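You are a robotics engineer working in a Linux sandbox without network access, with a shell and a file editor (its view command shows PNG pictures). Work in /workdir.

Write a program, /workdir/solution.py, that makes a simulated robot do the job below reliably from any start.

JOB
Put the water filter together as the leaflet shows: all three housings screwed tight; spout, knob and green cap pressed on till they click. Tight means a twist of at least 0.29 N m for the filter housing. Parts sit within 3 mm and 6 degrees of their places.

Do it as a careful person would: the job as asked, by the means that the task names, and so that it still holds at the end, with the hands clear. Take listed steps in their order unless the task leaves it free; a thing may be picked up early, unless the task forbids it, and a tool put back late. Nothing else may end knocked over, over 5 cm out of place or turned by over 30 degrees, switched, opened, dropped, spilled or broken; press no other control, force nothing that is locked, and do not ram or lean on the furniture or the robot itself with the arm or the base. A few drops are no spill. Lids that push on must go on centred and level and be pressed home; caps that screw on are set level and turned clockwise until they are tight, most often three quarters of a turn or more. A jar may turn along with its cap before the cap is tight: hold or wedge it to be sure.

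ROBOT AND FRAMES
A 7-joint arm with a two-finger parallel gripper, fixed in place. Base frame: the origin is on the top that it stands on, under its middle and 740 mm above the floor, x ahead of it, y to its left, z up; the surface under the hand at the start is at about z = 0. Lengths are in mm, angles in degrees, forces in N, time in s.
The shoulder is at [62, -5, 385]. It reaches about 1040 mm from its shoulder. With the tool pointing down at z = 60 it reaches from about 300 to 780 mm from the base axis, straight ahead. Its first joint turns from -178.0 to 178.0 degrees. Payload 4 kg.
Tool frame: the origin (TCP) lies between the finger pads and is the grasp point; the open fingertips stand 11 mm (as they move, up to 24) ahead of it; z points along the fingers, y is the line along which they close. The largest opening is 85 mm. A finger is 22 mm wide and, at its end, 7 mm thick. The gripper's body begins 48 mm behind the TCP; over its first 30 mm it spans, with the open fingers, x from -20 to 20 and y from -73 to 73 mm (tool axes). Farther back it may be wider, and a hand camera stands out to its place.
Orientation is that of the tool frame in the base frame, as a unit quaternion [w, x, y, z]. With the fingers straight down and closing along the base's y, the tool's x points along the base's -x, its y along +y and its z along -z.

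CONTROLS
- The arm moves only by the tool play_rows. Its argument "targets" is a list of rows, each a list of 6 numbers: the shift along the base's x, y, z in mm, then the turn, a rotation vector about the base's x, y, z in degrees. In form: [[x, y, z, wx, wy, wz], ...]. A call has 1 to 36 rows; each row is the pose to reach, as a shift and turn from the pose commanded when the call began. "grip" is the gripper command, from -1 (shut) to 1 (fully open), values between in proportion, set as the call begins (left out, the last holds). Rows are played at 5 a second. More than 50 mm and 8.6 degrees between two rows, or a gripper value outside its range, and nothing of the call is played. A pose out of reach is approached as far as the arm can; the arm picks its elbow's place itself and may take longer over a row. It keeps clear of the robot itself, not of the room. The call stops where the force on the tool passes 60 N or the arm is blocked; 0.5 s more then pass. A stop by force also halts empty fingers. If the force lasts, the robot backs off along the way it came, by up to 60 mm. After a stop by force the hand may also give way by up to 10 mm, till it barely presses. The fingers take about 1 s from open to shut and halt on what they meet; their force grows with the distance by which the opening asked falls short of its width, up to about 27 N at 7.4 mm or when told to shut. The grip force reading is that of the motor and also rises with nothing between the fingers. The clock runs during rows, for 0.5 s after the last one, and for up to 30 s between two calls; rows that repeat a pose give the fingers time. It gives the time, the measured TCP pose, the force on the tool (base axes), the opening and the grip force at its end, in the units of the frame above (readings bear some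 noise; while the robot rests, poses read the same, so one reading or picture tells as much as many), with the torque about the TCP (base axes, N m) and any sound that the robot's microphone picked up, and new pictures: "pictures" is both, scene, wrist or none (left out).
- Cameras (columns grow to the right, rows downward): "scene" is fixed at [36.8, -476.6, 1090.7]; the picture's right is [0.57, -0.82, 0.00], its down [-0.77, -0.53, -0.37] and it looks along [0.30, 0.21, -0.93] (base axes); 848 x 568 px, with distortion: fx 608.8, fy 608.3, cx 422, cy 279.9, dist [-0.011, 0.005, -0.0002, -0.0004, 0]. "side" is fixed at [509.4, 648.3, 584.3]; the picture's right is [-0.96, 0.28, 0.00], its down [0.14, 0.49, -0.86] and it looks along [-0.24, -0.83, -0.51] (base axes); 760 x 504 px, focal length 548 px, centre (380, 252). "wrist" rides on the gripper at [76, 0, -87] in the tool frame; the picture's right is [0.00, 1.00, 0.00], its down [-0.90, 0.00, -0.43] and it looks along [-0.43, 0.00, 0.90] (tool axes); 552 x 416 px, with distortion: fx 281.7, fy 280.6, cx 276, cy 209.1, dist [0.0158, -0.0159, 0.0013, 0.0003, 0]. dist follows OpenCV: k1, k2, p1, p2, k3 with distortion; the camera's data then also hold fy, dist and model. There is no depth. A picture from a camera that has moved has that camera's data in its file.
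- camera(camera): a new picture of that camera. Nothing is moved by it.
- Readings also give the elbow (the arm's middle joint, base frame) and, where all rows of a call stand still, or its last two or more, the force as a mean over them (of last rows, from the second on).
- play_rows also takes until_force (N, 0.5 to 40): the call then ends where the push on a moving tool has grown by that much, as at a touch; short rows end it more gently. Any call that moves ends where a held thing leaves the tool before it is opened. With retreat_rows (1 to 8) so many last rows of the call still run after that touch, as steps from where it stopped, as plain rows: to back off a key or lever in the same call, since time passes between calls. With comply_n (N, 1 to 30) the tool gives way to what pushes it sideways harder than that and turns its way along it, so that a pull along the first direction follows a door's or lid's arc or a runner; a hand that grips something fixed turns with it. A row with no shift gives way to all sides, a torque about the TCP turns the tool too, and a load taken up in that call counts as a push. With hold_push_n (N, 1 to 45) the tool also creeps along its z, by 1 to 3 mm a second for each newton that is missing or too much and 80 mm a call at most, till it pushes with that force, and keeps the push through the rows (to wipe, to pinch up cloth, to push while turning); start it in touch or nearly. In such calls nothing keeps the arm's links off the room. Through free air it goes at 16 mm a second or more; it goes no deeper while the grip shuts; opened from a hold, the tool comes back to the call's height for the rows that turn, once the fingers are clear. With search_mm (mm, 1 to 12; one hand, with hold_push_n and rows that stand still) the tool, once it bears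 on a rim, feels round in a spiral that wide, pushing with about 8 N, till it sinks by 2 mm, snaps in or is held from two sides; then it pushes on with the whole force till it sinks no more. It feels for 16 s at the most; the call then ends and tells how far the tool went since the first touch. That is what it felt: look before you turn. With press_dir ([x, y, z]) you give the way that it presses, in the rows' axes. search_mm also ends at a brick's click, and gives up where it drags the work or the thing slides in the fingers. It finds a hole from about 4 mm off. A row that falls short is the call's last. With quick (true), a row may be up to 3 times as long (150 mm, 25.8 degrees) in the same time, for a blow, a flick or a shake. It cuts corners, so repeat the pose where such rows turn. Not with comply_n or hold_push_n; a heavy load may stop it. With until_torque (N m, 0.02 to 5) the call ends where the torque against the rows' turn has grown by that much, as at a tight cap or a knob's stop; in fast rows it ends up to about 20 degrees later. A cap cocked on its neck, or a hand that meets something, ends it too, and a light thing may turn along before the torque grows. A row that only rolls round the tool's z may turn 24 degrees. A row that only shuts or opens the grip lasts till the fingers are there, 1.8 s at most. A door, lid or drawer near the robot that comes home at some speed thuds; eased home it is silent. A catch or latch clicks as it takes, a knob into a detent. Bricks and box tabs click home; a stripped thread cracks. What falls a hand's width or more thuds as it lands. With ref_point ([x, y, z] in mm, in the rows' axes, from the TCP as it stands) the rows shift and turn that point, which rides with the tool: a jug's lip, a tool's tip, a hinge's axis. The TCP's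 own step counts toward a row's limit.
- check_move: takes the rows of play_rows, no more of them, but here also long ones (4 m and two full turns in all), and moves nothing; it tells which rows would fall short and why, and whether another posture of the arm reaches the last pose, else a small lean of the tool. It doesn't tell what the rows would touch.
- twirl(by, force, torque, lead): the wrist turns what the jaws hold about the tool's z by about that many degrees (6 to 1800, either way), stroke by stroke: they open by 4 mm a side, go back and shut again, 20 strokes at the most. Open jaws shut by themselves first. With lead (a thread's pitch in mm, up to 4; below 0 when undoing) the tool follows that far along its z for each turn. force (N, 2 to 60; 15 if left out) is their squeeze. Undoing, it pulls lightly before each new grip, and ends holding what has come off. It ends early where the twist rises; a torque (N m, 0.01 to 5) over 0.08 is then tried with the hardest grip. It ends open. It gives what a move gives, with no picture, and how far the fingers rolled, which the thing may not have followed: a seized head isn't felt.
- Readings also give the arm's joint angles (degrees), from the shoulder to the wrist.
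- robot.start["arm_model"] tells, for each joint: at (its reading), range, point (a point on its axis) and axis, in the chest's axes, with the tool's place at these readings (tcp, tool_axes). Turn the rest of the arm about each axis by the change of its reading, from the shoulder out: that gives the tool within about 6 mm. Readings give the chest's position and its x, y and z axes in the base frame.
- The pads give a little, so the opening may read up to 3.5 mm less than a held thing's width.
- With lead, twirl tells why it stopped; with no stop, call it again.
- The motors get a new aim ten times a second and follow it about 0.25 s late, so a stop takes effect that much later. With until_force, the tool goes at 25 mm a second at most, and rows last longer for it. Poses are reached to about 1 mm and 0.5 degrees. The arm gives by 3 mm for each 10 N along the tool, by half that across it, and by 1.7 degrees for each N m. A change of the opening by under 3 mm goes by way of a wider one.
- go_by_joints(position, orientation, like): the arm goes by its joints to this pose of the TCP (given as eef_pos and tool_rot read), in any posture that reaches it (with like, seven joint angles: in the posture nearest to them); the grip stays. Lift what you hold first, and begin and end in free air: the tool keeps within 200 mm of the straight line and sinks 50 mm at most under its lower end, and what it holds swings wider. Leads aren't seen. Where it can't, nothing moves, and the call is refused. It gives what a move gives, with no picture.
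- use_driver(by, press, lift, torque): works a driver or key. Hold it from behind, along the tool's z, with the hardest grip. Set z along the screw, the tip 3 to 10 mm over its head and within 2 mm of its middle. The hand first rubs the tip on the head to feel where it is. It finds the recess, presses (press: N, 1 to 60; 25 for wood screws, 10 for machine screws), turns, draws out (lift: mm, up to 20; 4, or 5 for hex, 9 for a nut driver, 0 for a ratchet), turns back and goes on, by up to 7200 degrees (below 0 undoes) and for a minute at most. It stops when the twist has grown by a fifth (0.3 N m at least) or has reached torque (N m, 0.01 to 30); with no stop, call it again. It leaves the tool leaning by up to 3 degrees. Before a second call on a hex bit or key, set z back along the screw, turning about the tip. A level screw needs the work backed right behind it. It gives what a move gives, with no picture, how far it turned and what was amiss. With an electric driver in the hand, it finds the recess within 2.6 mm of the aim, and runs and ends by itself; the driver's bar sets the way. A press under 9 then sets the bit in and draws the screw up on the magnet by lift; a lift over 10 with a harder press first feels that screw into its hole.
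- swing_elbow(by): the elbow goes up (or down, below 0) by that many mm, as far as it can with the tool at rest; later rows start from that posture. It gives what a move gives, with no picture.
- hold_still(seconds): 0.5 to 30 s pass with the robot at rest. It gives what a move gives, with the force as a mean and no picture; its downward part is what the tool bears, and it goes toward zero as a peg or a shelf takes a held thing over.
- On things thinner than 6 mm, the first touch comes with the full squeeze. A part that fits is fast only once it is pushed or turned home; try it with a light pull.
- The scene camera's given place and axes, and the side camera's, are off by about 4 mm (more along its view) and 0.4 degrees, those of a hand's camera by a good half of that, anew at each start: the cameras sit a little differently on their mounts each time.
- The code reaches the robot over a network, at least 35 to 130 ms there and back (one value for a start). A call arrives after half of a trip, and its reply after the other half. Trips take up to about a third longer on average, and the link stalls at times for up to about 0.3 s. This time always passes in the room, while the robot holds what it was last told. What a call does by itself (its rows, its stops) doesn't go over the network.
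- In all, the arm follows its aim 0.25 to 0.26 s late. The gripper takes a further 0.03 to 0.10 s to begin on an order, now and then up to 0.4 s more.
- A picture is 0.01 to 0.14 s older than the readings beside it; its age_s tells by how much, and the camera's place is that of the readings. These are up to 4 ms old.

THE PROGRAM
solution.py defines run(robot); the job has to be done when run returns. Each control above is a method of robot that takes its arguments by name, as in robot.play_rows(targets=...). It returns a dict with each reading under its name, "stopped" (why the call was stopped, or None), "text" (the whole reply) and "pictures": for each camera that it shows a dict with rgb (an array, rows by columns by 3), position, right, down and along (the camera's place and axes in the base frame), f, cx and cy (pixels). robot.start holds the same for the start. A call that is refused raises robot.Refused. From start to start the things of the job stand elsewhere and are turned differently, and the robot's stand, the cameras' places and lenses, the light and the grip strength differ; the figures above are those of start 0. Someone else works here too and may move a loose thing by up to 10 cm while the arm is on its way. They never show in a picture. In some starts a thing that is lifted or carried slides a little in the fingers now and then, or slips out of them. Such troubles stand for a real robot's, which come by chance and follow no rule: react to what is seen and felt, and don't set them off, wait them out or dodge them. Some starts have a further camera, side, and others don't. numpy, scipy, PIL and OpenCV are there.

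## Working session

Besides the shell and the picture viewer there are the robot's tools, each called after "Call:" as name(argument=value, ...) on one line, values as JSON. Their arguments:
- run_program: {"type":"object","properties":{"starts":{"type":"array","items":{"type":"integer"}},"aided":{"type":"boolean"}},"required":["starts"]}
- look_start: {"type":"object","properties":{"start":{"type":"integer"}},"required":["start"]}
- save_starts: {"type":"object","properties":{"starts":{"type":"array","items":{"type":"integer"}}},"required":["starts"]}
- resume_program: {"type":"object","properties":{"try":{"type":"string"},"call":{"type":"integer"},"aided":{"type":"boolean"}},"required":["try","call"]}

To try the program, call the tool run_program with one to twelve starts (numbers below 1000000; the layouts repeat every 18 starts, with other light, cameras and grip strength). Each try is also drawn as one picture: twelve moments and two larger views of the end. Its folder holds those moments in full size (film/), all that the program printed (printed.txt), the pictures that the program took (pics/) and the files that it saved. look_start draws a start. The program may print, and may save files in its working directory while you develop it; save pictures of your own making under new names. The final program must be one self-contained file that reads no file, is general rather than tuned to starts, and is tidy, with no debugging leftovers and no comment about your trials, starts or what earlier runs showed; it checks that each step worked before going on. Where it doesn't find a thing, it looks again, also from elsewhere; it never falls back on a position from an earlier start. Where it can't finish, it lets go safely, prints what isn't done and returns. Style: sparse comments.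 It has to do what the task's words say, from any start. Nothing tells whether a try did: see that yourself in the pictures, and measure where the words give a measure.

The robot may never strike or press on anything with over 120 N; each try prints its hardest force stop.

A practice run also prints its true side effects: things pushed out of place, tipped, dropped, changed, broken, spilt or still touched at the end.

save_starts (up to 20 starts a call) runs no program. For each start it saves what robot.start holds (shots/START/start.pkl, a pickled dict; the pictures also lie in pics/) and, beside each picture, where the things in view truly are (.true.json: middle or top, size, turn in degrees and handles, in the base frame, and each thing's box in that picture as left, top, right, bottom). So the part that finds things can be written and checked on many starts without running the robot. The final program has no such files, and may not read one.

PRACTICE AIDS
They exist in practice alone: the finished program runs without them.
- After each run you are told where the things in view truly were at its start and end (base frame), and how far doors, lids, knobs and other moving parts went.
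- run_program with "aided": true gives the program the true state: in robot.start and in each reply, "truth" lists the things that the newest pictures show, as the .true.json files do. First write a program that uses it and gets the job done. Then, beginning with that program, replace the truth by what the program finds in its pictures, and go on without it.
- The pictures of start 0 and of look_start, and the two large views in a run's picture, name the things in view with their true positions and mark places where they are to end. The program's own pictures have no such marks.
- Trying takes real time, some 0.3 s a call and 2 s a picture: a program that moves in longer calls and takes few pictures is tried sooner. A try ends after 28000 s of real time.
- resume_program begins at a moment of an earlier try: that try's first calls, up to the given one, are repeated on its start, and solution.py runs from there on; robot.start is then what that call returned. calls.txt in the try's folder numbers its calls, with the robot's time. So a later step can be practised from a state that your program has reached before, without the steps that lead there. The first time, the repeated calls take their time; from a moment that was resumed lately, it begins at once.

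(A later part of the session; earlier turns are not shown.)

View /workdir/pics/m0.png

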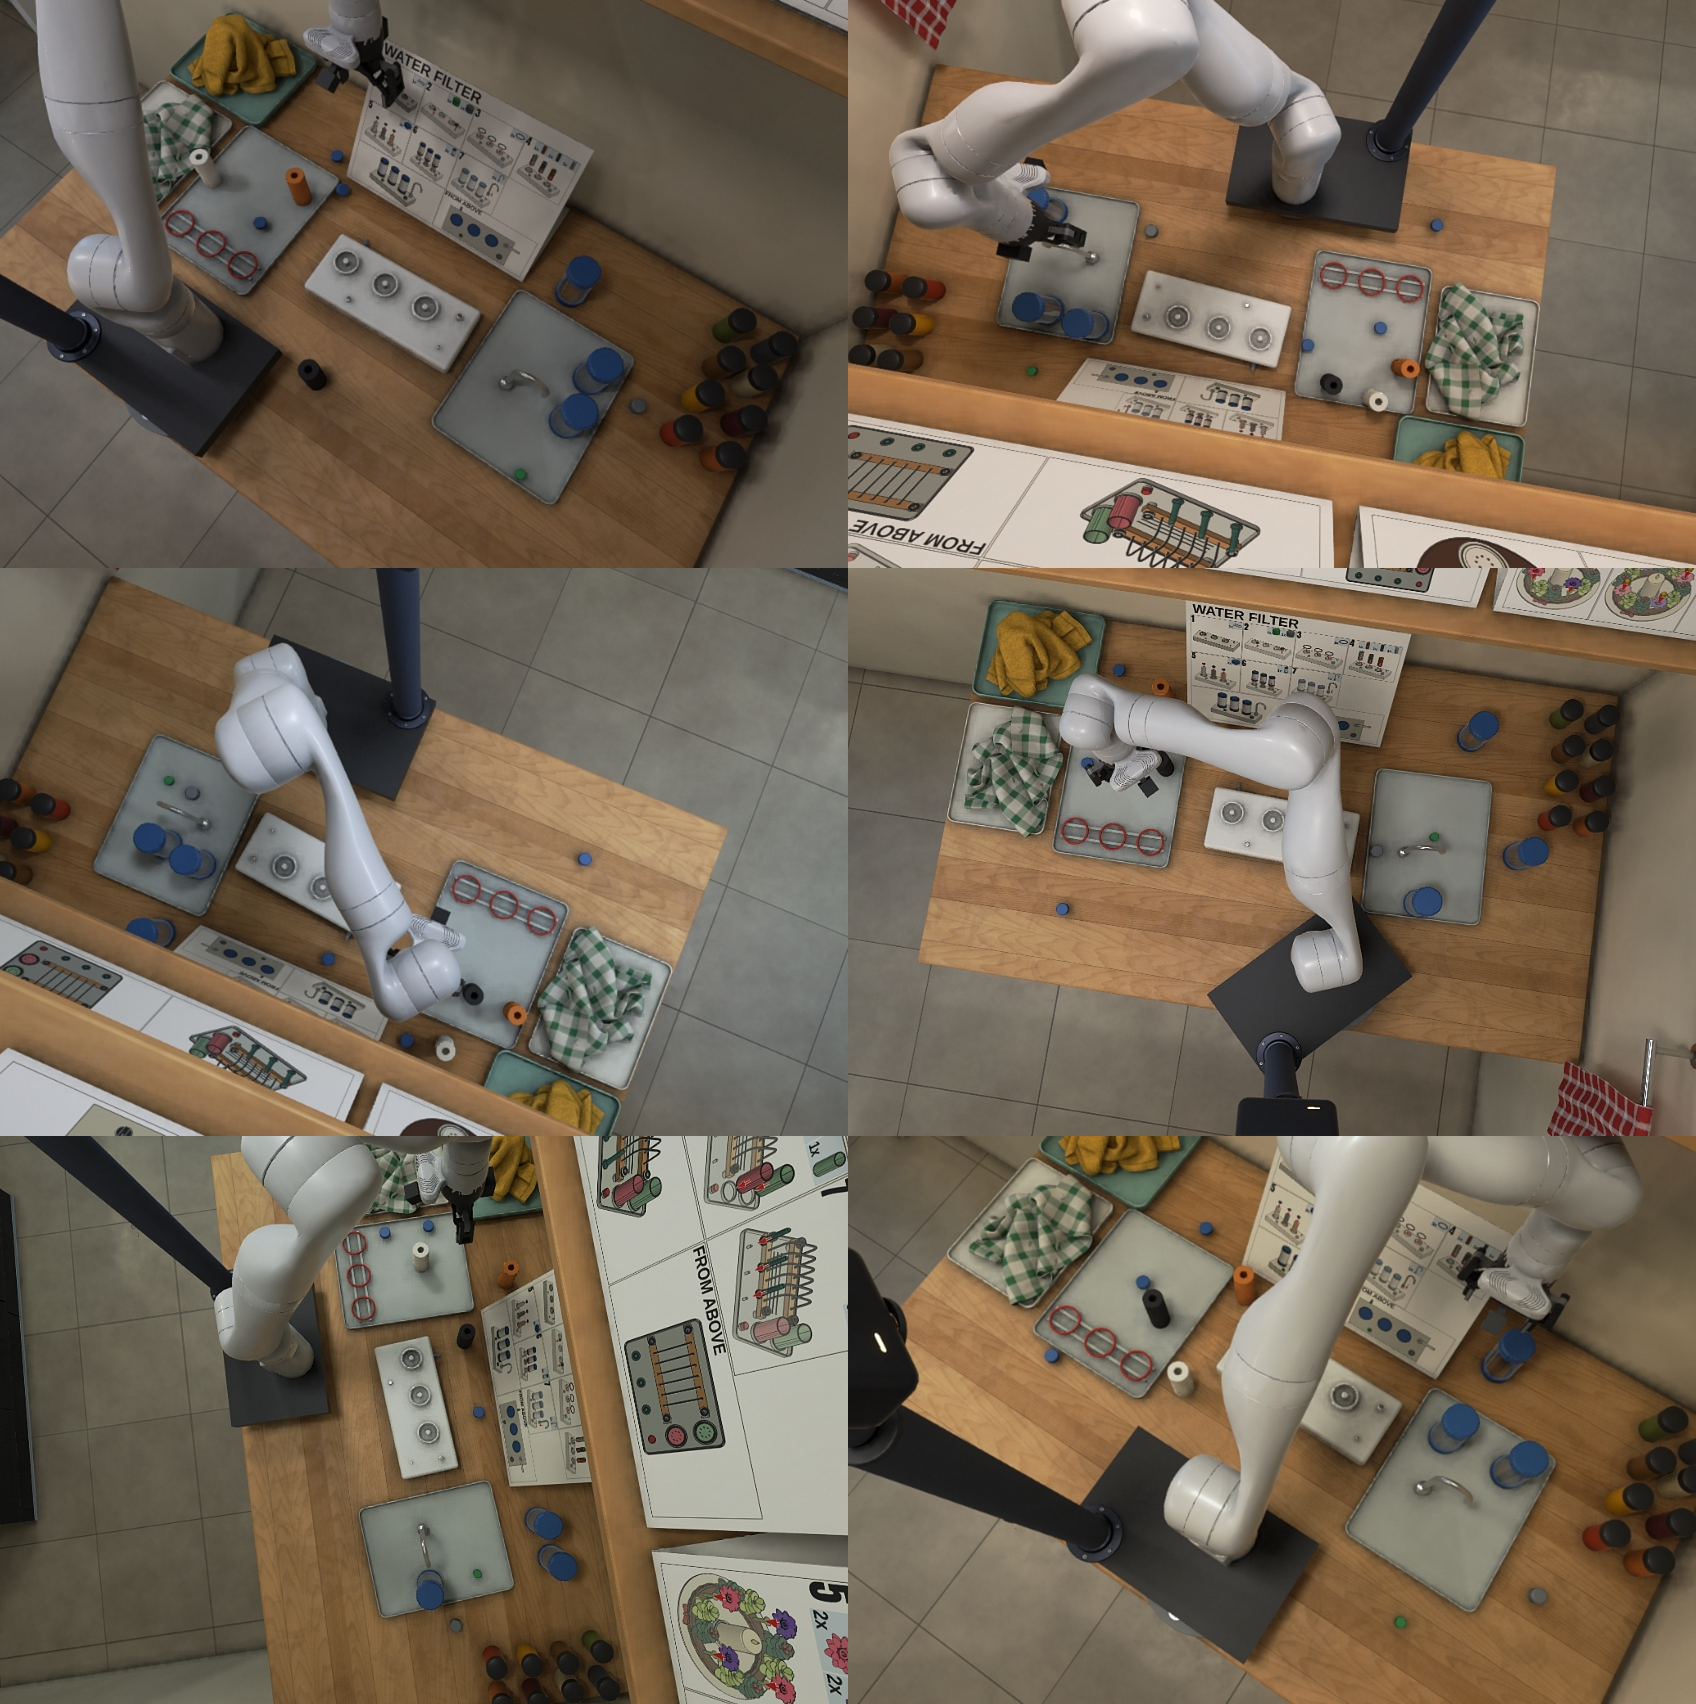

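View /workdir/pics/m1.png

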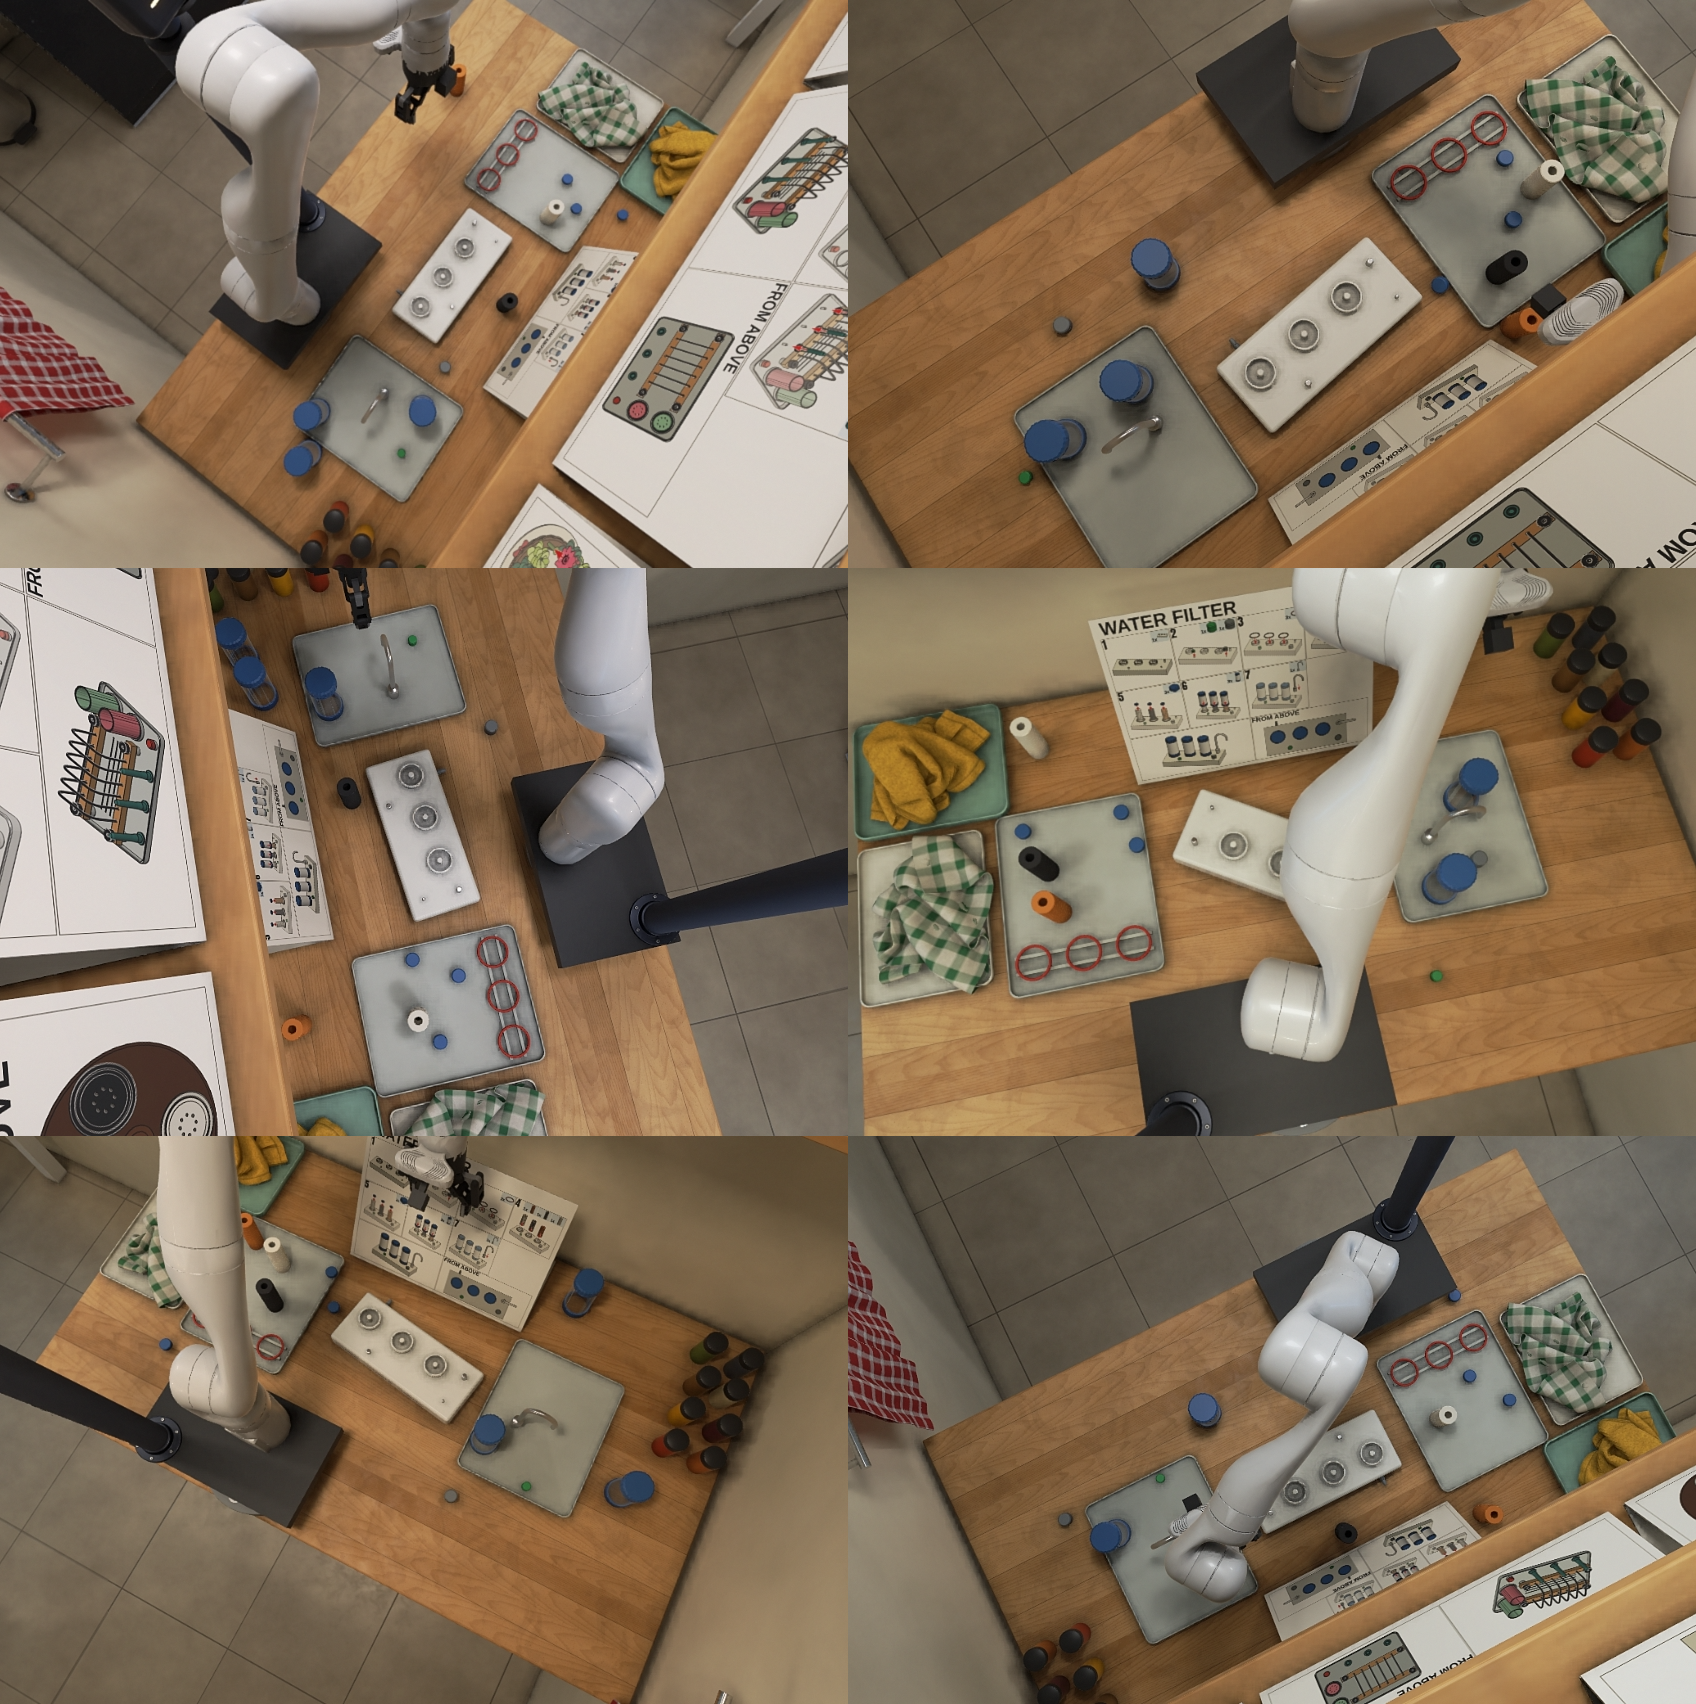

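View /workdir/pics/m2.png

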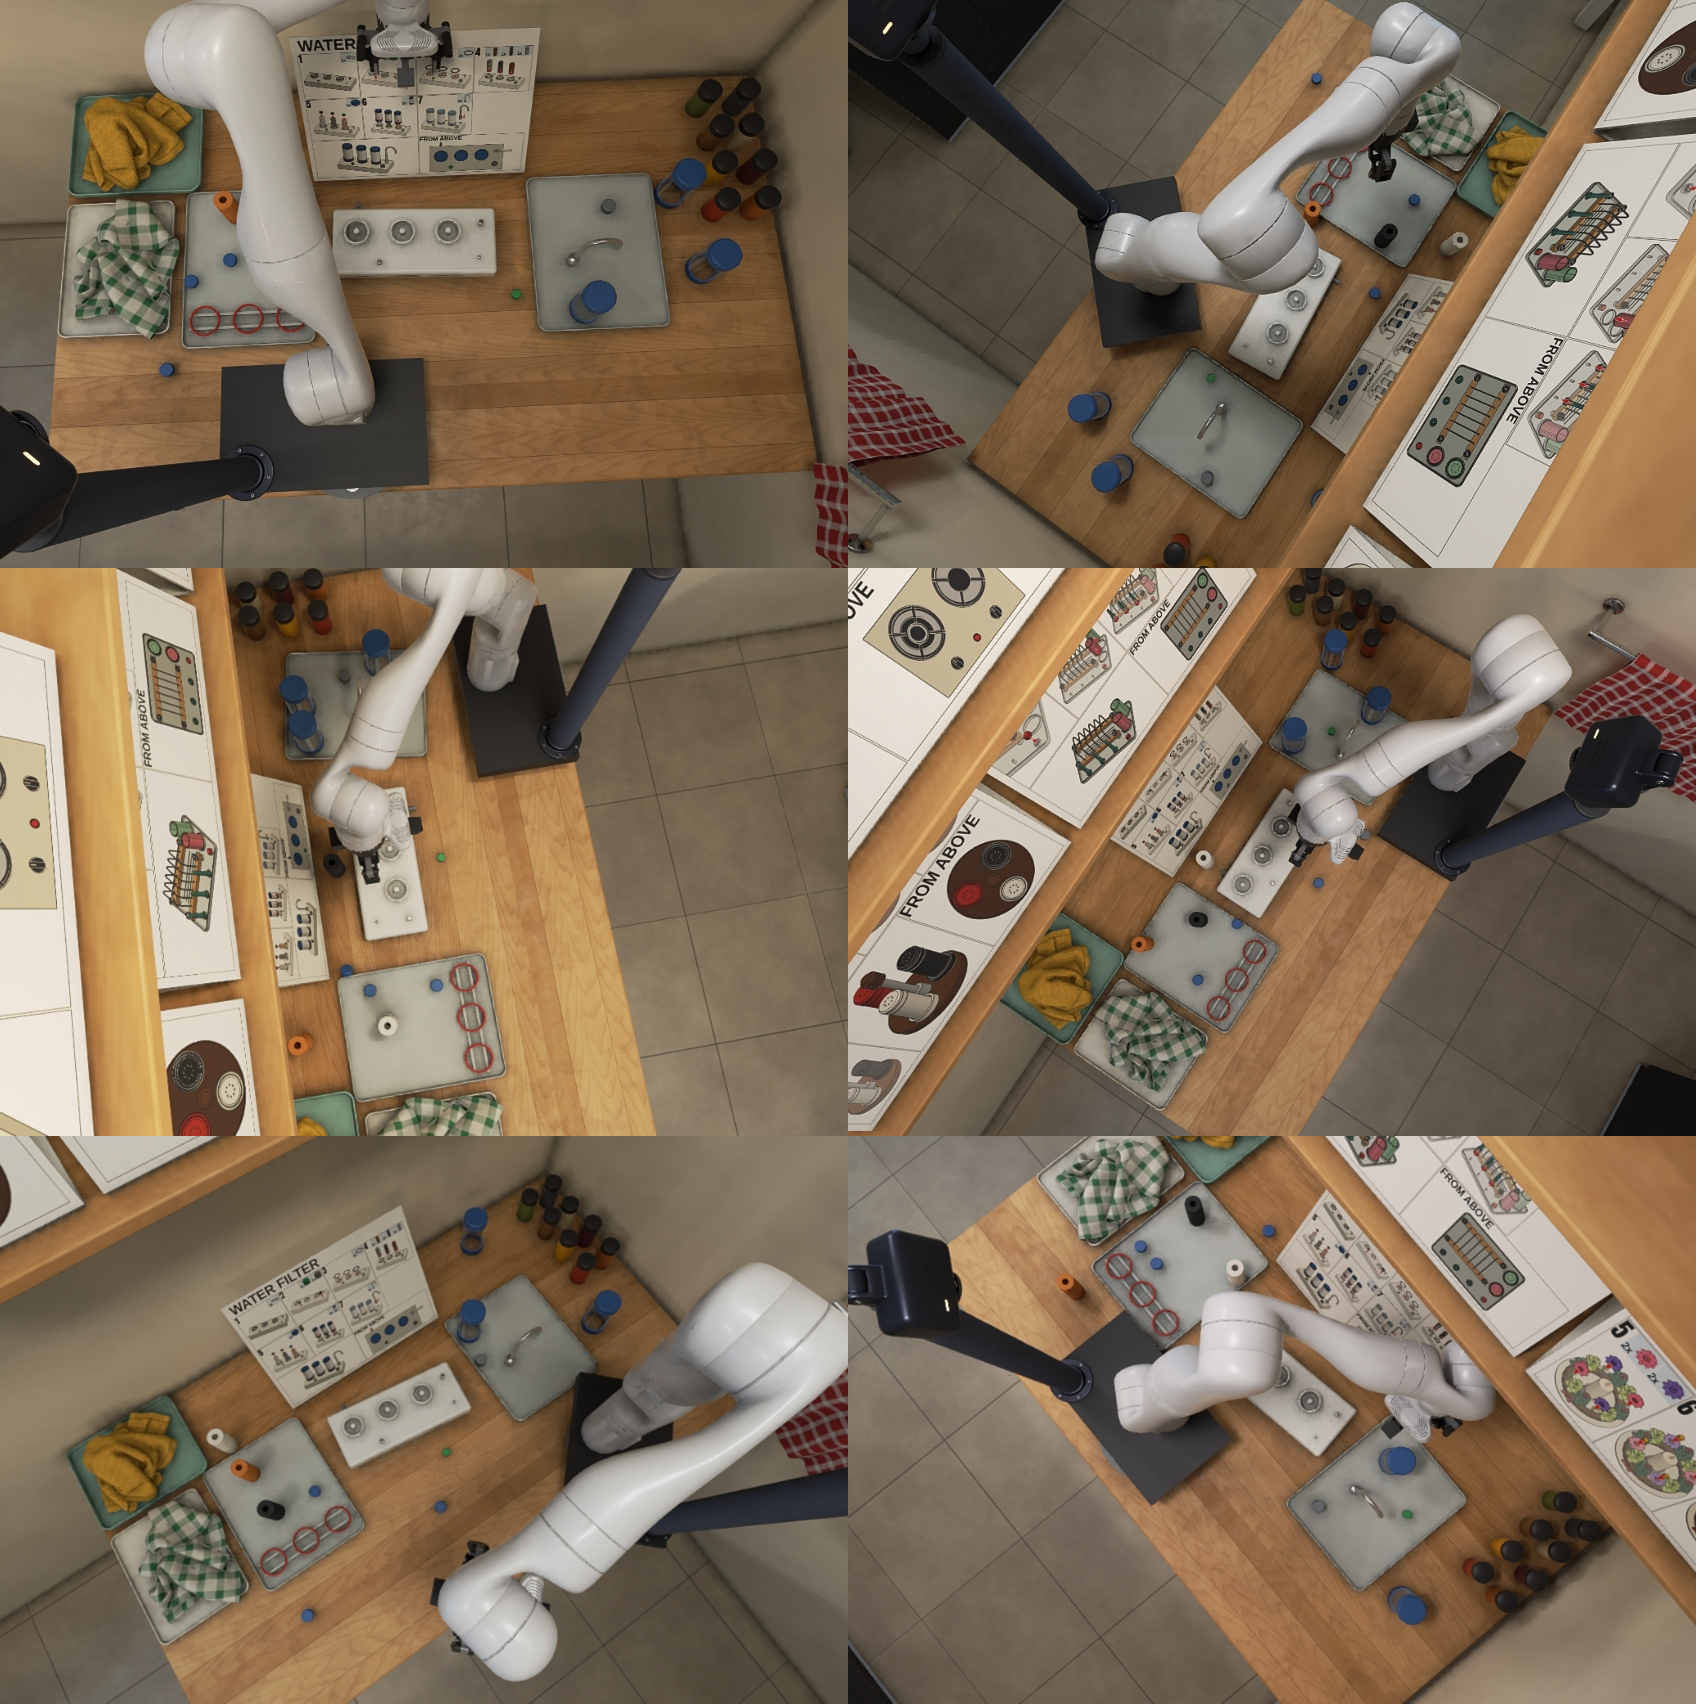

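```bash
cd /workdir; cat > truth.py <<'E'
import json,glob,pickle,numpy as np
def things(i,d='shots'):
    out=[]
    for f in sorted(glob.glob(f'{d}/{i}/pics/000_*.true.json')):
        for t in json.load(open(f))['things']:
            if not any(o['name']==t['name'] and np.allclose(o['centre'],t['centre'],atol=2) for o in out): out.append(t)
    return out
if __name__=='__main__':
  for i in range(18):
    s=pickle.load(open(f'shots/{i}/start.pkl','rb'))
    T=things(i)
    b=[t for t in T if t['name']=='water filter base']
    print(i,'eef',s['eef_pos'],s['tool_rot'],'chest',s['chest position'],'cam',s['pictures']['scene']['position'],s['pictures']['scene']['f'],'side',s['pictures'].get('side',{}).get('position'),len(T), b[0]['centre'] if b else None, b[0]['yaw'] if b else None)
    if b:
        c=np.array(b[0]['centre']);a=np.radians(b[0]['yaw']);R=np.array([[np.cos(a),np.sin(a)],[-np.sin(a),np.cos(a)]])
        print('    ',' '.join(f"{t['name'].split()[-1][:4] if 'cartridge' not in t['name'].split()[-1] else t['name'][:4]}({int(t['centre'][0])},{int(t['centre'][1])},{int(t['centre'][2])}|r{int(np.hypot(*t['centre'][:2]))}{'|T%d'%t['tilt'] if t['tilt']>0 else ''})" for t in sorted(T,key=lambda t:t['name'])))
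E
python3 truth.py
```

```text
0 eef [543.2, -19.0, 256.3] [0.0, 0.0, 1.0, 0.0] chest [0.1, -0.0, 384.9] cam [  36.8 -476.6 1090.7] 608.8 side [509.4 648.3 584.3] 16 [327.0, -219.0, 29.0] -87.0
     carb(122,-190,46|r225) stop(461,6,9|r461|T41) stop(308,92,12|r321) stop(519,61,8|r522) hous(308,-598,64|r672) hous(527,-487,60|r717) hous(398,-596,64|r716) spou(305,-505,74|r589|T2) knob(403,-691,10|r799) mine(402,61,50|r406) ring(219,226,14|r314) ring(219,145,14|r262) ring(219,64,14|r228) sedi(332,239,50|r409) cap(187,-577,11|r606) base(327,-219,29|r393)
1 eef [273.4, -378.2, 286.6] [0.0, 0.0, 1.0, 0.0] chest [-0.0, -0.0, 384.9] cam [ 381.     4.6 1166.3] 549.9 side [-184.8 1144.9  570.6] 16 [363.0, -123.0, 29.0] -95.0
     carb(441,139,50|r462) stop(75,314,8|r322) stop(373,83,13|r382|T4) stop(312,227,12|r385) hous(408,-363,64|r546) hous(186,-500,64|r533) hous(394,-463,64|r607) spou(269,-424,74|r502|T2) knob(191,-284,10|r342) mine(385,280,50|r476) ring(219,276,14|r352) ring(219,195,14|r293) ring(219,114,14|r246) sedi(457,229,50|r511) cap(525,-472,7|r705) base(363,-123,29|r383)
2 eef [387.0, 381.9, 335.5] [0.0, 0.0, 1.0, 0.001] chest [0.0, 0.1, 384.8] cam [ 332.5  367.9 1540. ] 757.0 side [-255.  1035.7  528.6] 16 [322.0, 131.0, 29.0] -95.0
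     carb(404,501,50|r643) stop(540,420,8|r684) stop(455,215,8|r503) stop(70,610,8|r614) hous(372,-178,64|r412) hous(540,-116,60|r552) hous(383,-98,64|r395) spou(305,-155,74|r342|T2) knob(257,-175,14|r310) mine(406,589,50|r715) ring(219,576,14|r616) ring(219,495,14|r541) ring(219,414,14|r468) sedi(519,492,46|r715) cap(252,-231,11|r341) base(322,131,29|r347)
3 eef [539.6, 64.1, 267.8] [0.0, 0.0, 1.0, 0.0] chest [0.0, 0.1, 384.8] cam [ 143.4   37.8 1602.7] 757.0 side [497.3 903.3 530.7] 16 [309.0, -108.0, 29.0] -137.0
     carb(560,18,50|r560) stop(442,367,8|r574) stop(796,-25,8|r796) stop(665,148,12|r681) hous(12,-240,64|r240) hous(-35,-471,60|r472) hous(225,-550,60|r594) spou(94,-303,74|r317|T2) knob(150,-237,14|r280) mine(684,-72,46|r687) ring(562,252,14|r615) ring(505,195,14|r541) ring(448,137,14|r468) sedi(517,-120,46|r530) cap(102,-354,11|r368) base(309,-108,29|r327)
4 eef [439.2, 180.9, 270.2] [0.0, 0.0, 1.0, 0.0] chest [0.0, -0.1, 384.6] cam [ 311.1 -271.7 1174.1] 506.7 side [-110.1  674.   466.6] 16 [317.0, -138.0, 29.0] -86.0
     carb(444,2,46|r444) stop(401,290,12|r494) stop(450,-170,8|r481) stop(296,289,12|r413) hous(544,-434,60|r695) hous(280,-536,64|r604) hous(559,-521,60|r764) spou(283,-444,74|r526|T2) knob(324,-636,10|r713) mine(563,131,46|r578) ring(219,276,14|r352) ring(219,195,14|r293) ring(219,114,14|r246) sedi(370,200,50|r420) cap(389,-531,11|r658) base(317,-138,29|r345)
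5 eef [530.7, -166.8, 258.9] [0.0, -0.001, 1.0, 0.0] chest [0.1, 0.0, 384.6] cam [  -5.1 -127.5 1169.6] 683.5 side [ 47.6 923.3 592.2] 16 [360.0, 31.0, 29.0] -91.0
     carb(318,332,50|r459) stop(359,400,12|r537) stop(518,368,8|r635) stop(151,453,8|r477) hous(407,-216,64|r460) hous(412,-336,64|r531) hous(575,-232,60|r620) spou(305,-255,74|r397|T2) knob(256,-474,10|r538) mine(443,227,46|r497) ring(219,476,14|r523) ring(219,395,14|r451) ring(219,314,14|r382) sedi(234,220,46|r321) cap(97,-307,7|r321) base(360,31,29|r361)
6 eef [68.7, 446.5, 327.8] [0.0, 0.0, 1.0, 0.0] chest [0.0, 0.0, 384.7] cam [ 346.4   52.  1185.6] 501.1 side [ -83.1 1115.6  456.1] 16 [278.0, 265.0, 29.0] 90.0
     carb(427,281,46|r511) stop(534,634,8|r828) stop(375,628,12|r731) stop(434,578,12|r722) hous(411,-25,64|r411) hous(222,-172,64|r280) hous(263,-256,60|r367) spou(321,-79,74|r330|T2) knob(399,81,10|r407) mine(13,666,46|r666) ring(219,676,14|r710) ring(219,595,14|r634) ring(219,514,14|r558) sedi(390,519,50|r649) cap(431,-132,11|r450) base(278,265,29|r384)
7 eef [543.1, -25.6, 291.7] [0.0, -0.001, 1.0, 0.0] chest [-0.2, 0.0, 384.9] cam [ 390.8 -327.3 1133.7] 735.4 side [-479.5  900.9 1244.7] 16 [327.0, -196.0, 29.0] 97.0
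     carb(417,92,50|r427) stop(275,215,12|r349) stop(381,7,9|r381|T41) stop(363,163,12|r397) hous(116,-341,60|r360) hous(249,-598,64|r647) hous(238,-470,64|r526) spou(305,-505,74|r589|T2) knob(100,-513,10|r522) mine(498,60,46|r501) ring(219,226,14|r314) ring(219,145,14|r262) ring(219,64,14|r228) sedi(339,223,50|r405) cap(262,-679,7|r727) base(327,-196,29|r381)
8 eef [332.8, -399.4, 319.0] [0.0, 0.0, 1.0, 0.0] chest [-0.1, 0.1, 385.1] cam [ 355.1  170.9 1139.9] 602.2 side [-66.4 775.3 421.8] 16 [291.0, -81.0, 29.0] 96.0
     carb(418,-180,46|r455) stop(349,298,12|r458) stop(291,192,12|r348) stop(367,146,12|r394) hous(551,-431,60|r699) hous(426,-379,64|r570) hous(575,-517,60|r773) spou(294,-410,74|r504|T2) knob(118,-267,10|r291) mine(588,217,46|r626) ring(219,326,14|r392) ring(219,245,14|r328) ring(219,164,14|r273) sedi(378,248,50|r452) cap(231,-486,11|r538) base(291,-81,29|r302)
9 eef [489.2, -310.5, 322.8] [0.0, 0.0, 1.0, 0.0] chest [0.1, -0.0, 384.8] cam [  42.1   25.9 1054.8] 642.4 side [-69.3 779.4 439.2] 16 [310.0, -31.0, 29.0] 58.0
     carb(368,339,50|r500) stop(382,186,12|r424) stop(445,204,12|r489) stop(443,372,12|r578) hous(422,-277,64|r504) hous(214,-297,64|r366) hous(358,-373,64|r517) spou(300,-330,74|r445|T2) knob(247,-373,14|r447) mine(294,326,50|r438) ring(219,376,14|r435) ring(219,295,14|r367) ring(219,214,14|r306) sedi(596,335,46|r683) cap(74,-254,7|r264) base(310,-31,29|r311)
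10 eef [530.6, -131.0, 289.1] [0.0, 0.0, 1.0, 0.0] chest [-0.0, 0.2, 384.9] cam [ -19.  -383.1 1153.6] 567.2 side [ 222.6 1126.   653.5] 16 [337.0, -161.0, 29.0] -101.0
     carb(311,157,50|r348) stop(432,81,13|r439|T5) stop(124,319,8|r342) stop(362,37,8|r363) hous(606,-432,60|r744) hous(241,-382,64|r451) hous(267,-670,60|r721) spou(305,-455,74|r547|T2) knob(109,-371,10|r386) mine(423,273,50|r503) ring(219,276,14|r352) ring(219,195,14|r293) ring(219,114,14|r246) sedi(400,191,50|r443) cap(194,-498,11|r534) base(337,-161,29|r373)
11 eef [355.0, -411.5, 264.1] [0.0, -0.001, 1.0, 0.0] chest [-0.0, -0.2, 384.8] cam [ 299.4 -295.7 1564.5] 757.0 side [-604.4  800.1  596.4] 16 [331.0, -187.0, 29.0] -90.0
     carb(453,-197,46|r493) stop(123,233,8|r263) stop(368,230,12|r433) stop(287,180,12|r338) hous(386,-475,64|r612) hous(111,-338,60|r355) hous(248,-611,64|r659) spou(305,-505,74|r589|T2) knob(176,-691,10|r713) mine(547,72,46|r551) ring(219,226,14|r314) ring(219,145,14|r262) ring(219,64,14|r228) sedi(336,82,50|r345) cap(188,-482,11|r517) base(331,-187,29|r380)
12 eef [568.2, -120.8, 290.4] [0.0, 0.0, 1.0, 0.0] chest [0.1, -0.0, 384.7] cam [ -16.4 -117.5 1239.1] 661.2 side [155.  826.8 580.5] 16 [361.0, -124.0, 29.0] -92.0
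     carb(152,18,46|r153) stop(131,344,8|r368) stop(335,230,12|r406) stop(296,303,12|r423) hous(434,-633,60|r767) hous(279,-674,60|r729) hous(211,-441,64|r488) spou(305,-455,74|r547|T2) knob(411,-507,14|r652) mine(428,223,50|r482) ring(219,276,14|r352) ring(219,195,14|r293) ring(219,114,14|r246) sedi(561,141,46|r578) cap(245,-314,7|r398) base(361,-124,29|r381)
13 eef [492.1, 96.3, 363.4] [0.0, 0.0, 1.0, 0.0] chest [0.1, -0.0, 384.9] cam [ 250.5 -242.3 1272. ] 551.1 side [613.2 873.3 477.9] 16 [318.0, -116.0, 29.0] -130.0
     carb(565,1,50|r565) stop(661,81,12|r665) stop(498,432,8|r659) stop(520,-118,8|r533) hous(-118,-391,60|r408) hous(-146,-247,60|r286) hous(311,-550,60|r631) spou(106,-325,74|r341|T2) knob(69,-447,14|r452) mine(410,85,46|r418) ring(562,252,14|r615) ring(505,195,14|r541) ring(448,137,14|r468) sedi(714,-47,46|r715) cap(115,-236,11|r262) base(318,-116,29|r338)
14 eef [359.7, 357.8, 262.1] [0.0, 0.0, 1.0, 0.0] chest [0.0, 0.1, 384.9] cam [ 304.6  604.  1472.9] 698.1 side [-227.5 1087.1  467.4] 16 [331.0, 352.0, 29.0] 90.0
     carb(445,345,46|r563) stop(278,620,12|r679) stop(456,561,9|r722|T41) stop(414,607,12|r734) hous(460,55,64|r463) hous(283,-96,64|r298) hous(467,-23,64|r467) spou(332,9,74|r332|T2) knob(363,-80,14|r371) mine(561,685,46|r885) ring(219,776,14|r806) ring(219,695,14|r728) ring(219,614,14|r651) sedi(386,678,50|r780) cap(223,358,7|r421) base(331,352,29|r483)
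15 eef [243.4, 343.7, 321.9] [0.0, 0.0, 1.0, 0.0] chest [0.1, -0.1, 384.9] cam [ 206.6  544.2 1512.7] 593.7 side [ -11.1 1247.4  387. ] 16 [325.0, 384.0, 29.0] -91.0
     carb(375,621,50|r725) stop(299,746,12|r803) stop(177,384,8|r422) stop(293,579,13|r648|T5) hous(425,109,64|r438) hous(462,-140,60|r482) hous(294,-68,64|r301) spou(305,45,74|r308|T2) knob(143,216,10|r259) mine(456,742,50|r870) ring(219,776,14|r806) ring(219,695,14|r728) ring(219,614,14|r651) sedi(442,490,46|r659) cap(358,31,11|r359) base(325,384,29|r503)
16 eef [318.8, 362.7, 363.4] [0.0, 0.0, 1.0, 0.0] chest [0.2, 0.1, 384.8] cam [ 394.   329.  1145.7] 502.0 side [ 683.2 1322.9  458.2] 16 [508.0, 12.0, 29.0] -142.0
     carb(726,289,50|r781) stop(653,229,12|r691) stop(605,485,8|r775) stop(371,210,8|r426) hous(378,-223,64|r438) hous(410,-471,60|r624) hous(77,-307,60|r316) spou(247,-184,74|r308|T2) knob(337,-153,14|r370) mine(804,217,50|r832) ring(704,393,14|r806) ring(646,336,14|r728) ring(589,279,14|r651) sedi(875,162,46|r889) cap(380,84,7|r389) base(508,12,29|r508)
17 eef [412.0, -294.5, 334.2] [0.0, 0.0, 1.0, 0.0] chest [0.0, -0.1, 384.6] cam [ 139.  -214.2 1556. ] 719.3 side [-162.5  704.7  535.5] 16 [282.0, -106.0, 29.0] -79.0
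     carb(369,303,50|r477) stop(236,277,12|r363) stop(472,180,8|r505) stop(233,329,12|r403) hous(357,-380,64|r521) hous(183,-619,60|r645) hous(568,-368,60|r676) spou(255,-405,74|r478|T2) knob(173,-353,14|r393) mine(61,343,46|r348) ring(169,326,14|r367) ring(169,245,14|r297) ring(169,164,14|r235) sedi(351,142,50|r378) cap(308,-487,11|r576) base(282,-106,29|r301)
```

```bash
cd /workdir; cat > geo.py <<'E'
import numpy as np, cv2, json
def load(p):
    c=json.load(open(p+'.json')); c={k:(np.array(v) if isinstance(v,list) else v) for k,v in c.items()}
    c['rgb']=cv2.imread(p+'.png')[:,:,::-1].copy(); return c
def KD(c):
    K=np.array([[c['f'],0,c['cx']],[0,c.get('fy',c['f']),c['cy']],[0,0,1.]]); return K,np.array(c.get('dist',np.zeros(5)),float)
def ray(c,uv):
    K,D=KD(c); n=cv2.undistortPoints(np.array(uv,float).reshape(-1,1,2),K,D).reshape(-1,2)
    return n[:,:1]*c['right']+n[:,1:]*c['down']+c['along']
def onz(c,uv,z):
    r=ray(c,uv); return c['position']+r*((z-c['position'][2])/r[:,2:])
def proj(c,P):
    K,D=KD(c); q=(np.array(P,float).reshape(-1,3)-c['position'])@np.array([c['right'],c['down'],c['along']]).T
    return cv2.projectPoints(q,np.zeros(3),np.zeros(3),K,D)[0].reshape(-1,2)
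def tri(obs):
    A=np.zeros((3,3));b=np.zeros(3)
    for c,uv in obs:
        r=ray(c,uv)[0];r/=np.linalg.norm(r);M=np.eye(3)-np.outer(r,r);A+=M;b+=M@c['position']
    return np.linalg.solve(A,b)
E
python3 -c "
from geo import *
s=load('shots/0/pics/000_scene');d=load('shots/0/pics/000_side');w=load('shots/0/pics/000_wrist')
print(onz(s,[(347,178),(524,280)],0), onz(d,[(277,380)],0))
print(tri([(s,(347,178)),(w,(312,104))]))
print(tri([(s,(594,149)),(d,(153,135))]))
print(onz(s,[(799,336),(694,568),(0,237)],0))
"

```

```text
[[ 493.72867978   24.09697403    0.        ]
 [ 505.24587835 -394.20113959    0.        ]] [[487.07665422  15.82543114   0.        ]]
[497.58305547  25.61508443  -6.1274921 ]
[ 639.89254259 -390.91519667  267.31558621]
[[ 698.96011236 -876.37409127    0.        ]
 [ 227.79068267 -882.86863831    0.        ]
 [  -4.519939    512.89365094    0.        ]]
```

Call:
look_start(start=7)

```text
clock: 0.0
eef_pos: [543.1, -25.6, 291.7]
tool_rot: [0.0, -0.001, 1.0, 0.0]
ft_force: [0.1, -0.5, 0.4]
torque: [0.0, 0.04, 0.02]
finger_gap: 85.2
grasp_force: 0.1
joint angles: [24.9, 34.5, 45.5, 90.2, -26.1, 66.5, -153.8]
elbow: [282.4, 93.3, 727.8]
chest position: [-0.2, 0.0, 384.9]
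chest axes: [[1.0, 0.0004, 0.0], [-0.0004, 1.0, 0.0], [0.0, 0.0, 1.0]]
pictures: runs/002_start7/pics/000_scene.png, runs/002_start7/pics/000_wrist.png, runs/002_start7/pics/000_side.png
```

View /workdir/runs/002_start7/pics/000_scene.png

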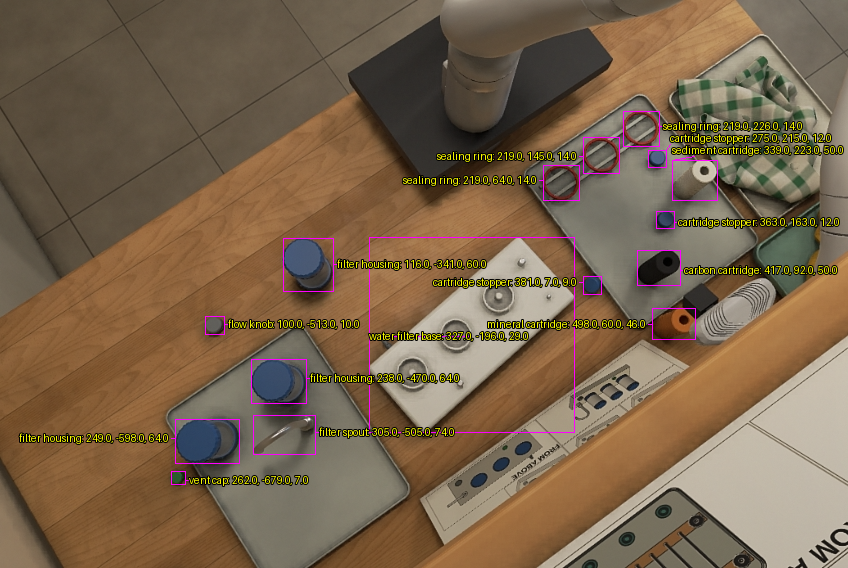

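```bash
cd /workdir; cat > solution.py <<'E'
import numpy as np
from scipy.spatial.transform import Rotation as Rot
DOWN=Rot.from_quat([0,1,0,0])
def run(robot):
    st={'p':np.array(robot.start['eef_pos'],float),'R':DOWN}
    def go(p,R,pic='none',**k):
        p=np.array(p,float); d=p-st['p']; w=(R*st['R'].inv()).as_rotvec(degrees=True)
        n=int(max(np.linalg.norm(d)/45,np.linalg.norm(w)/8,1))+1
        rows=[list(d*(i+1)/n)+list(w*(i+1)/n) for i in range(n)]
        r=robot.play_rows(targets=rows+[rows[-1]],pictures=pic,**k)
        st['p']=p; st['R']=R
        print(r['text'])
        return r
    # leaflet plane: bottom x=500,z=0, top x=640,z=267
    up=np.array([140,0,267.]);up/=np.linalg.norm(up);n=np.array([-up[2],0,up[0]])
    R=Rot.from_euler('y',-25,degrees=True)*DOWN
    go([450,-19,330],DOWN)
    for s,ys in ((225,(-30,-130,-230,-330)),(140,(-330,-230,-130,-30))):
        for y in ys:
            c=np.array([500,y,0])+up*s
            along=R.apply([-0.43,0,0.9]); cam=c-along*170
            go(cam-R.apply([76,0,-87]),R,'wrist')
    go([400,-30,300],DOWN)
    for y in (-110,-220,-330):
        go([300,y,130],DOWN,'wrist')
E
```

```text
(no output)
```

Call:
run_program(starts=[0])

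```text
start 0: the program ran to its end; ended at 20 s after 13 calls; force stops 0; side effects: none; picture: runs/003_start0/film.png
truly, at the start (base frame, mm): water filter base middle [327.0, -219.0, 29.0], turned -87.0 degrees; sealing ring middle [219.0, 226.0, 14.0], turned -90.0 degrees; sediment cartridge middle [332.0, 239.0, 50.0], turned -139.0 degrees; cartridge stopper middle [461.0, 6.0, 9.0], turned 11.0 degrees; sealing ring middle [219.0, 145.0, 14.0], turned -90.0 degrees; carbon cartridge middle [122.0, -190.0, 46.0], turned 59.0 degrees; cartridge stopper middle [308.0, 92.0, 12.0], turned -107.0 degrees; sealing ring middle [219.0, 64.0, 14.0], turned -90.0 degrees; mineral cartridge middle [402.0, 61.0, 50.0], turned 126.0 degrees; cartridge stopper middle [519.0, 61.0, 8.0], turned -2.0 degrees; filter housing middle [308.0, -598.0, 64.0], turned -24.0 degrees; filter housing middle [527.0, -487.0, 60.0], turned 166.0 degrees; filter housing middle [398.0, -596.0, 64.0], turned 167.0 degrees; filter spout middle [305.0, -505.0, 74.0], turned -90.0 degrees; flow knob middle [403.0, -691.0, 10.0], turned 132.0 degrees; vent cap middle [187.0, -577.0, 11.0], turned -133.0 degrees
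truly, at the end (base frame, mm): water filter base middle [327.0, -219.0, 29.0], turned -87.0 degrees; sealing ring middle [219.0, 226.0, 14.0], turned -90.0 degrees; sediment cartridge middle [332.0, 239.0, 50.0], turned -139.0 degrees; cartridge stopper middle [461.0, 6.0, 9.0], turned 11.0 degrees; sealing ring middle [219.0, 145.0, 14.0], turned -90.0 degrees; carbon cartridge middle [122.0, -190.0, 46.0], turned 59.0 degrees; cartridge stopper middle [308.0, 92.0, 12.0], turned -107.0 degrees; sealing ring middle [219.0, 64.0, 14.0], turned -90.0 degrees; mineral cartridge middle [402.0, 61.0, 50.0], turned 126.0 degrees; cartridge stopper middle [519.0, 61.0, 8.0], turned -2.0 degrees; filter housing middle [308.0, -598.0, 64.0], turned -24.0 degrees; filter housing middle [527.0, -487.0, 60.0], turned 166.0 degrees; filter housing middle [398.0, -596.0, 64.0], turned 167.0 degrees; filter spout middle [305.0, -505.0, 74.0], turned -90.0 degrees; flow knob middle [403.0, -691.0, 10.0], turned 132.0 degrees; vent cap middle [187.0, -577.0, 11.0], turned -133.0 degrees
]
clock: 11.2
eef_pos: [540.1, -130.5, 184.8]
tool_rot: [0.217, -0.001, 0.976, 0.0]
ft_force: [-0.7, -0.5, 0.3]
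torque: [0.0, 0.01, 0.0]
finger_gap: 85.3
grasp_force: 0.1
joint angles: [-7.2, 32.6, 18.5, 120.1, -77.0, 19.1, -86.7]
elbow: [286.6, -37.1, 736.7]
joints allow a turn about the tool's z of: [90.0, -360.0]
chest position: [0.1, -0.0, 384.9]
chest axes: [[1.0, 0.0001, 0.0], [-0.0001, 1.0, 0.0], [0.0, 0.0, 1.0]]
clock: 12.6
eef_pos: [539.8, -29.9, 184.2]
tool_rot: [0.217, -0.001, 0.976, 0.0]
ft_force: [0.3, 0.1, 0.9]
torque: [0.0, 0.0, -0.02]
finger_gap: 85.3
grasp_force: 0.0
joint angles: [4.6, 30.6, 13.0, 124.1, -85.3, 8.9, -91.4]
elbow: [275.7, 11.6, 746.7]
joints allow a turn about the tool's z of: [170.0, -360.0]
chest position: [0.1, -0.0, 384.9]
chest axes: [[1.0, 0.0001, 0.0], [-0.0001, 1.0, 0.0], [0.0, 0.0, 1.0]]
clock: 15.1
eef_pos: [400.4, -31.0, 299.0]
tool_rot: [0.002, 0.0, 1.0, -0.002]
ft_force: [-0.1, 0.0, 0.4]
torque: [0.01, 0.02, 0.02]
finger_gap: 85.3
grasp_force: 0.0
joint angles: [42.4, 17.8, 60.4, 116.0, -18.4, 56.2, -152.8]
elbow: [163.8, 84.0, 781.9]
joints allow a turn about the tool's z of: [80.0, -350.0]
chest position: [0.1, -0.0, 384.9]
chest axes: [[1.0, 0.0, 0.0], [0.0, 1.0, 0.0], [0.0, 0.0, 1.0]]
clock: 17.1
eef_pos: [299.4, -110.9, 130.3]
tool_rot: [0.001, 0.0, 1.0, -0.002]
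ft_force: [0.6, -0.5, -0.3]
torque: [0.01, 0.02, 0.0]
finger_gap: 85.3
grasp_force: 0.0
joint angles: [-3.8, 31.8, 28.4, 141.2, -56.0, 17.5, -96.9]
elbow: [280.8, -19.5, 741.9]
joints allow a turn about the tool's z of: [100.0, -360.0]
chest position: [0.1, -0.0, 384.9]
chest axes: [[1.0, 0.0, 0.0], [0.0, 1.0, 0.0], [0.0, 0.0, 1.0]]
clock: 18.6
eef_pos: [299.8, -221.0, 129.7]
tool_rot: [0.001, 0.0, 1.0, -0.002]
ft_force: [-0.2, 0.8, -0.6]
torque: [0.0, -0.03, 0.01]
finger_gap: 85.3
grasp_force: 0.2
joint angles: [-18.0, 36.2, 34.1, 130.2, -47.9, 26.4, -88.7]
elbow: [297.2, -82.7, 720.6]
joints allow a turn about the tool's z of: [110.0, -360.0]
chest position: [0.1, -0.0, 384.9]
chest axes: [[1.0, 0.0, 0.0], [0.0, 1.0, 0.0], [0.0, 0.0, 1.0]]
clock: 20.1
eef_pos: [299.7, -330.5, 129.3]
tool_rot: [0.0, 0.0, 1.0, 0.0]
ft_force: [0.6, -0.5, -0.5]
torque: [-0.02, 0.0, 0.02]
finger_gap: 85.3
grasp_force: 0.1
joint angles: [-28.7, 42.6, 37.4, 114.7, -42.8, 37.3, -85.6]
elbow: [309.8, -141.8, 692.6]
joints allow a turn about the tool's z of: [110.0, -360.0]
chest position: [0.1, -0.0, 384.9]
chest axes: [[1.0, 0.0, 0.0], [0.0, 1.0, 0.0], [0.0, 0.0, 1.0]]
```

```bash
cd /workdir; ls runs/003_start0 runs/003_start0/pics | head -60; cat runs/003_start0/calls.txt; python3 -c "
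import cv2,glob,numpy as np
f=sorted(glob.glob('runs/003_start0/pics/*wrist.png'))
print(f)
ims=[cv2.rotate(cv2.imread(x),cv2.ROTATE_180) for x in f]
k=len(f)-11
ims=ims[k:]
up=lambda i: cv2.resize(i[150:416],None,fx=1.8,fy=1.8,interpolation=cv2.INTER_CUBIC)
cv2.imwrite('pics/a.png',np.vstack([np.hstack([up(ims[0]),up(ims[1])]),np.hstack([up(ims[2]),up(ims[3])]),np.hstack([up(ims[7]),up(ims[6])]),np.hstack([up(ims[5]),up(ims[4])])]))
"
```

```text
runs/003_start0:
calls.txt
film
film.png
pics
printed.txt
solution.py

runs/003_start0/pics:
000_scene.json
000_scene.png
000_side.json
000_side.png
000_wrist.json
000_wrist.png
002_wrist.json
002_wrist.png
003_wrist.json
003_wrist.png
004_wrist.json
004_wrist.png
006_wrist.json
006_wrist.png
007_wrist.json
007_wrist.png
008_wrist.json
008_wrist.png
009_wrist.json
009_wrist.png
011_wrist.json
011_wrist.png
013_wrist.json
013_wrist.png
015_wrist.json
015_wrist.png
016_wrist.json
016_wrist.png
1 1.4 s play_rows
2 2.9 s play_rows
3 4.3 s play_rows
4 5.8 s play_rows
5 7.3 s play_rows
6 8.5 s play_rows
7 9.8 s play_rows
8 11.2 s play_rows
9 12.6 s play_rows
10 15.1 s play_rows
11 17.1 s play_rows
12 18.6 s play_rows
13 20.1 s play_rows
['runs/003_start0/pics/000_wrist.png', 'runs/003_start0/pics/002_wrist.png', 'runs/003_start0/pics/003_wrist.png', 'runs/003_start0/pics/004_wrist.png', 'runs/003_start0/pics/006_wrist.png', 'runs/003_start0/pics/007_wrist.png', 'runs/003_start0/pics/008_wrist.png', 'runs/003_start0/pics/009_wrist.png', 'runs/003_start0/pics/011_wrist.png', 'runs/003_start0/pics/013_wrist.png', 'runs/003_start0/pics/015_wrist.png', 'runs/003_start0/pics/016_wrist.png']
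```

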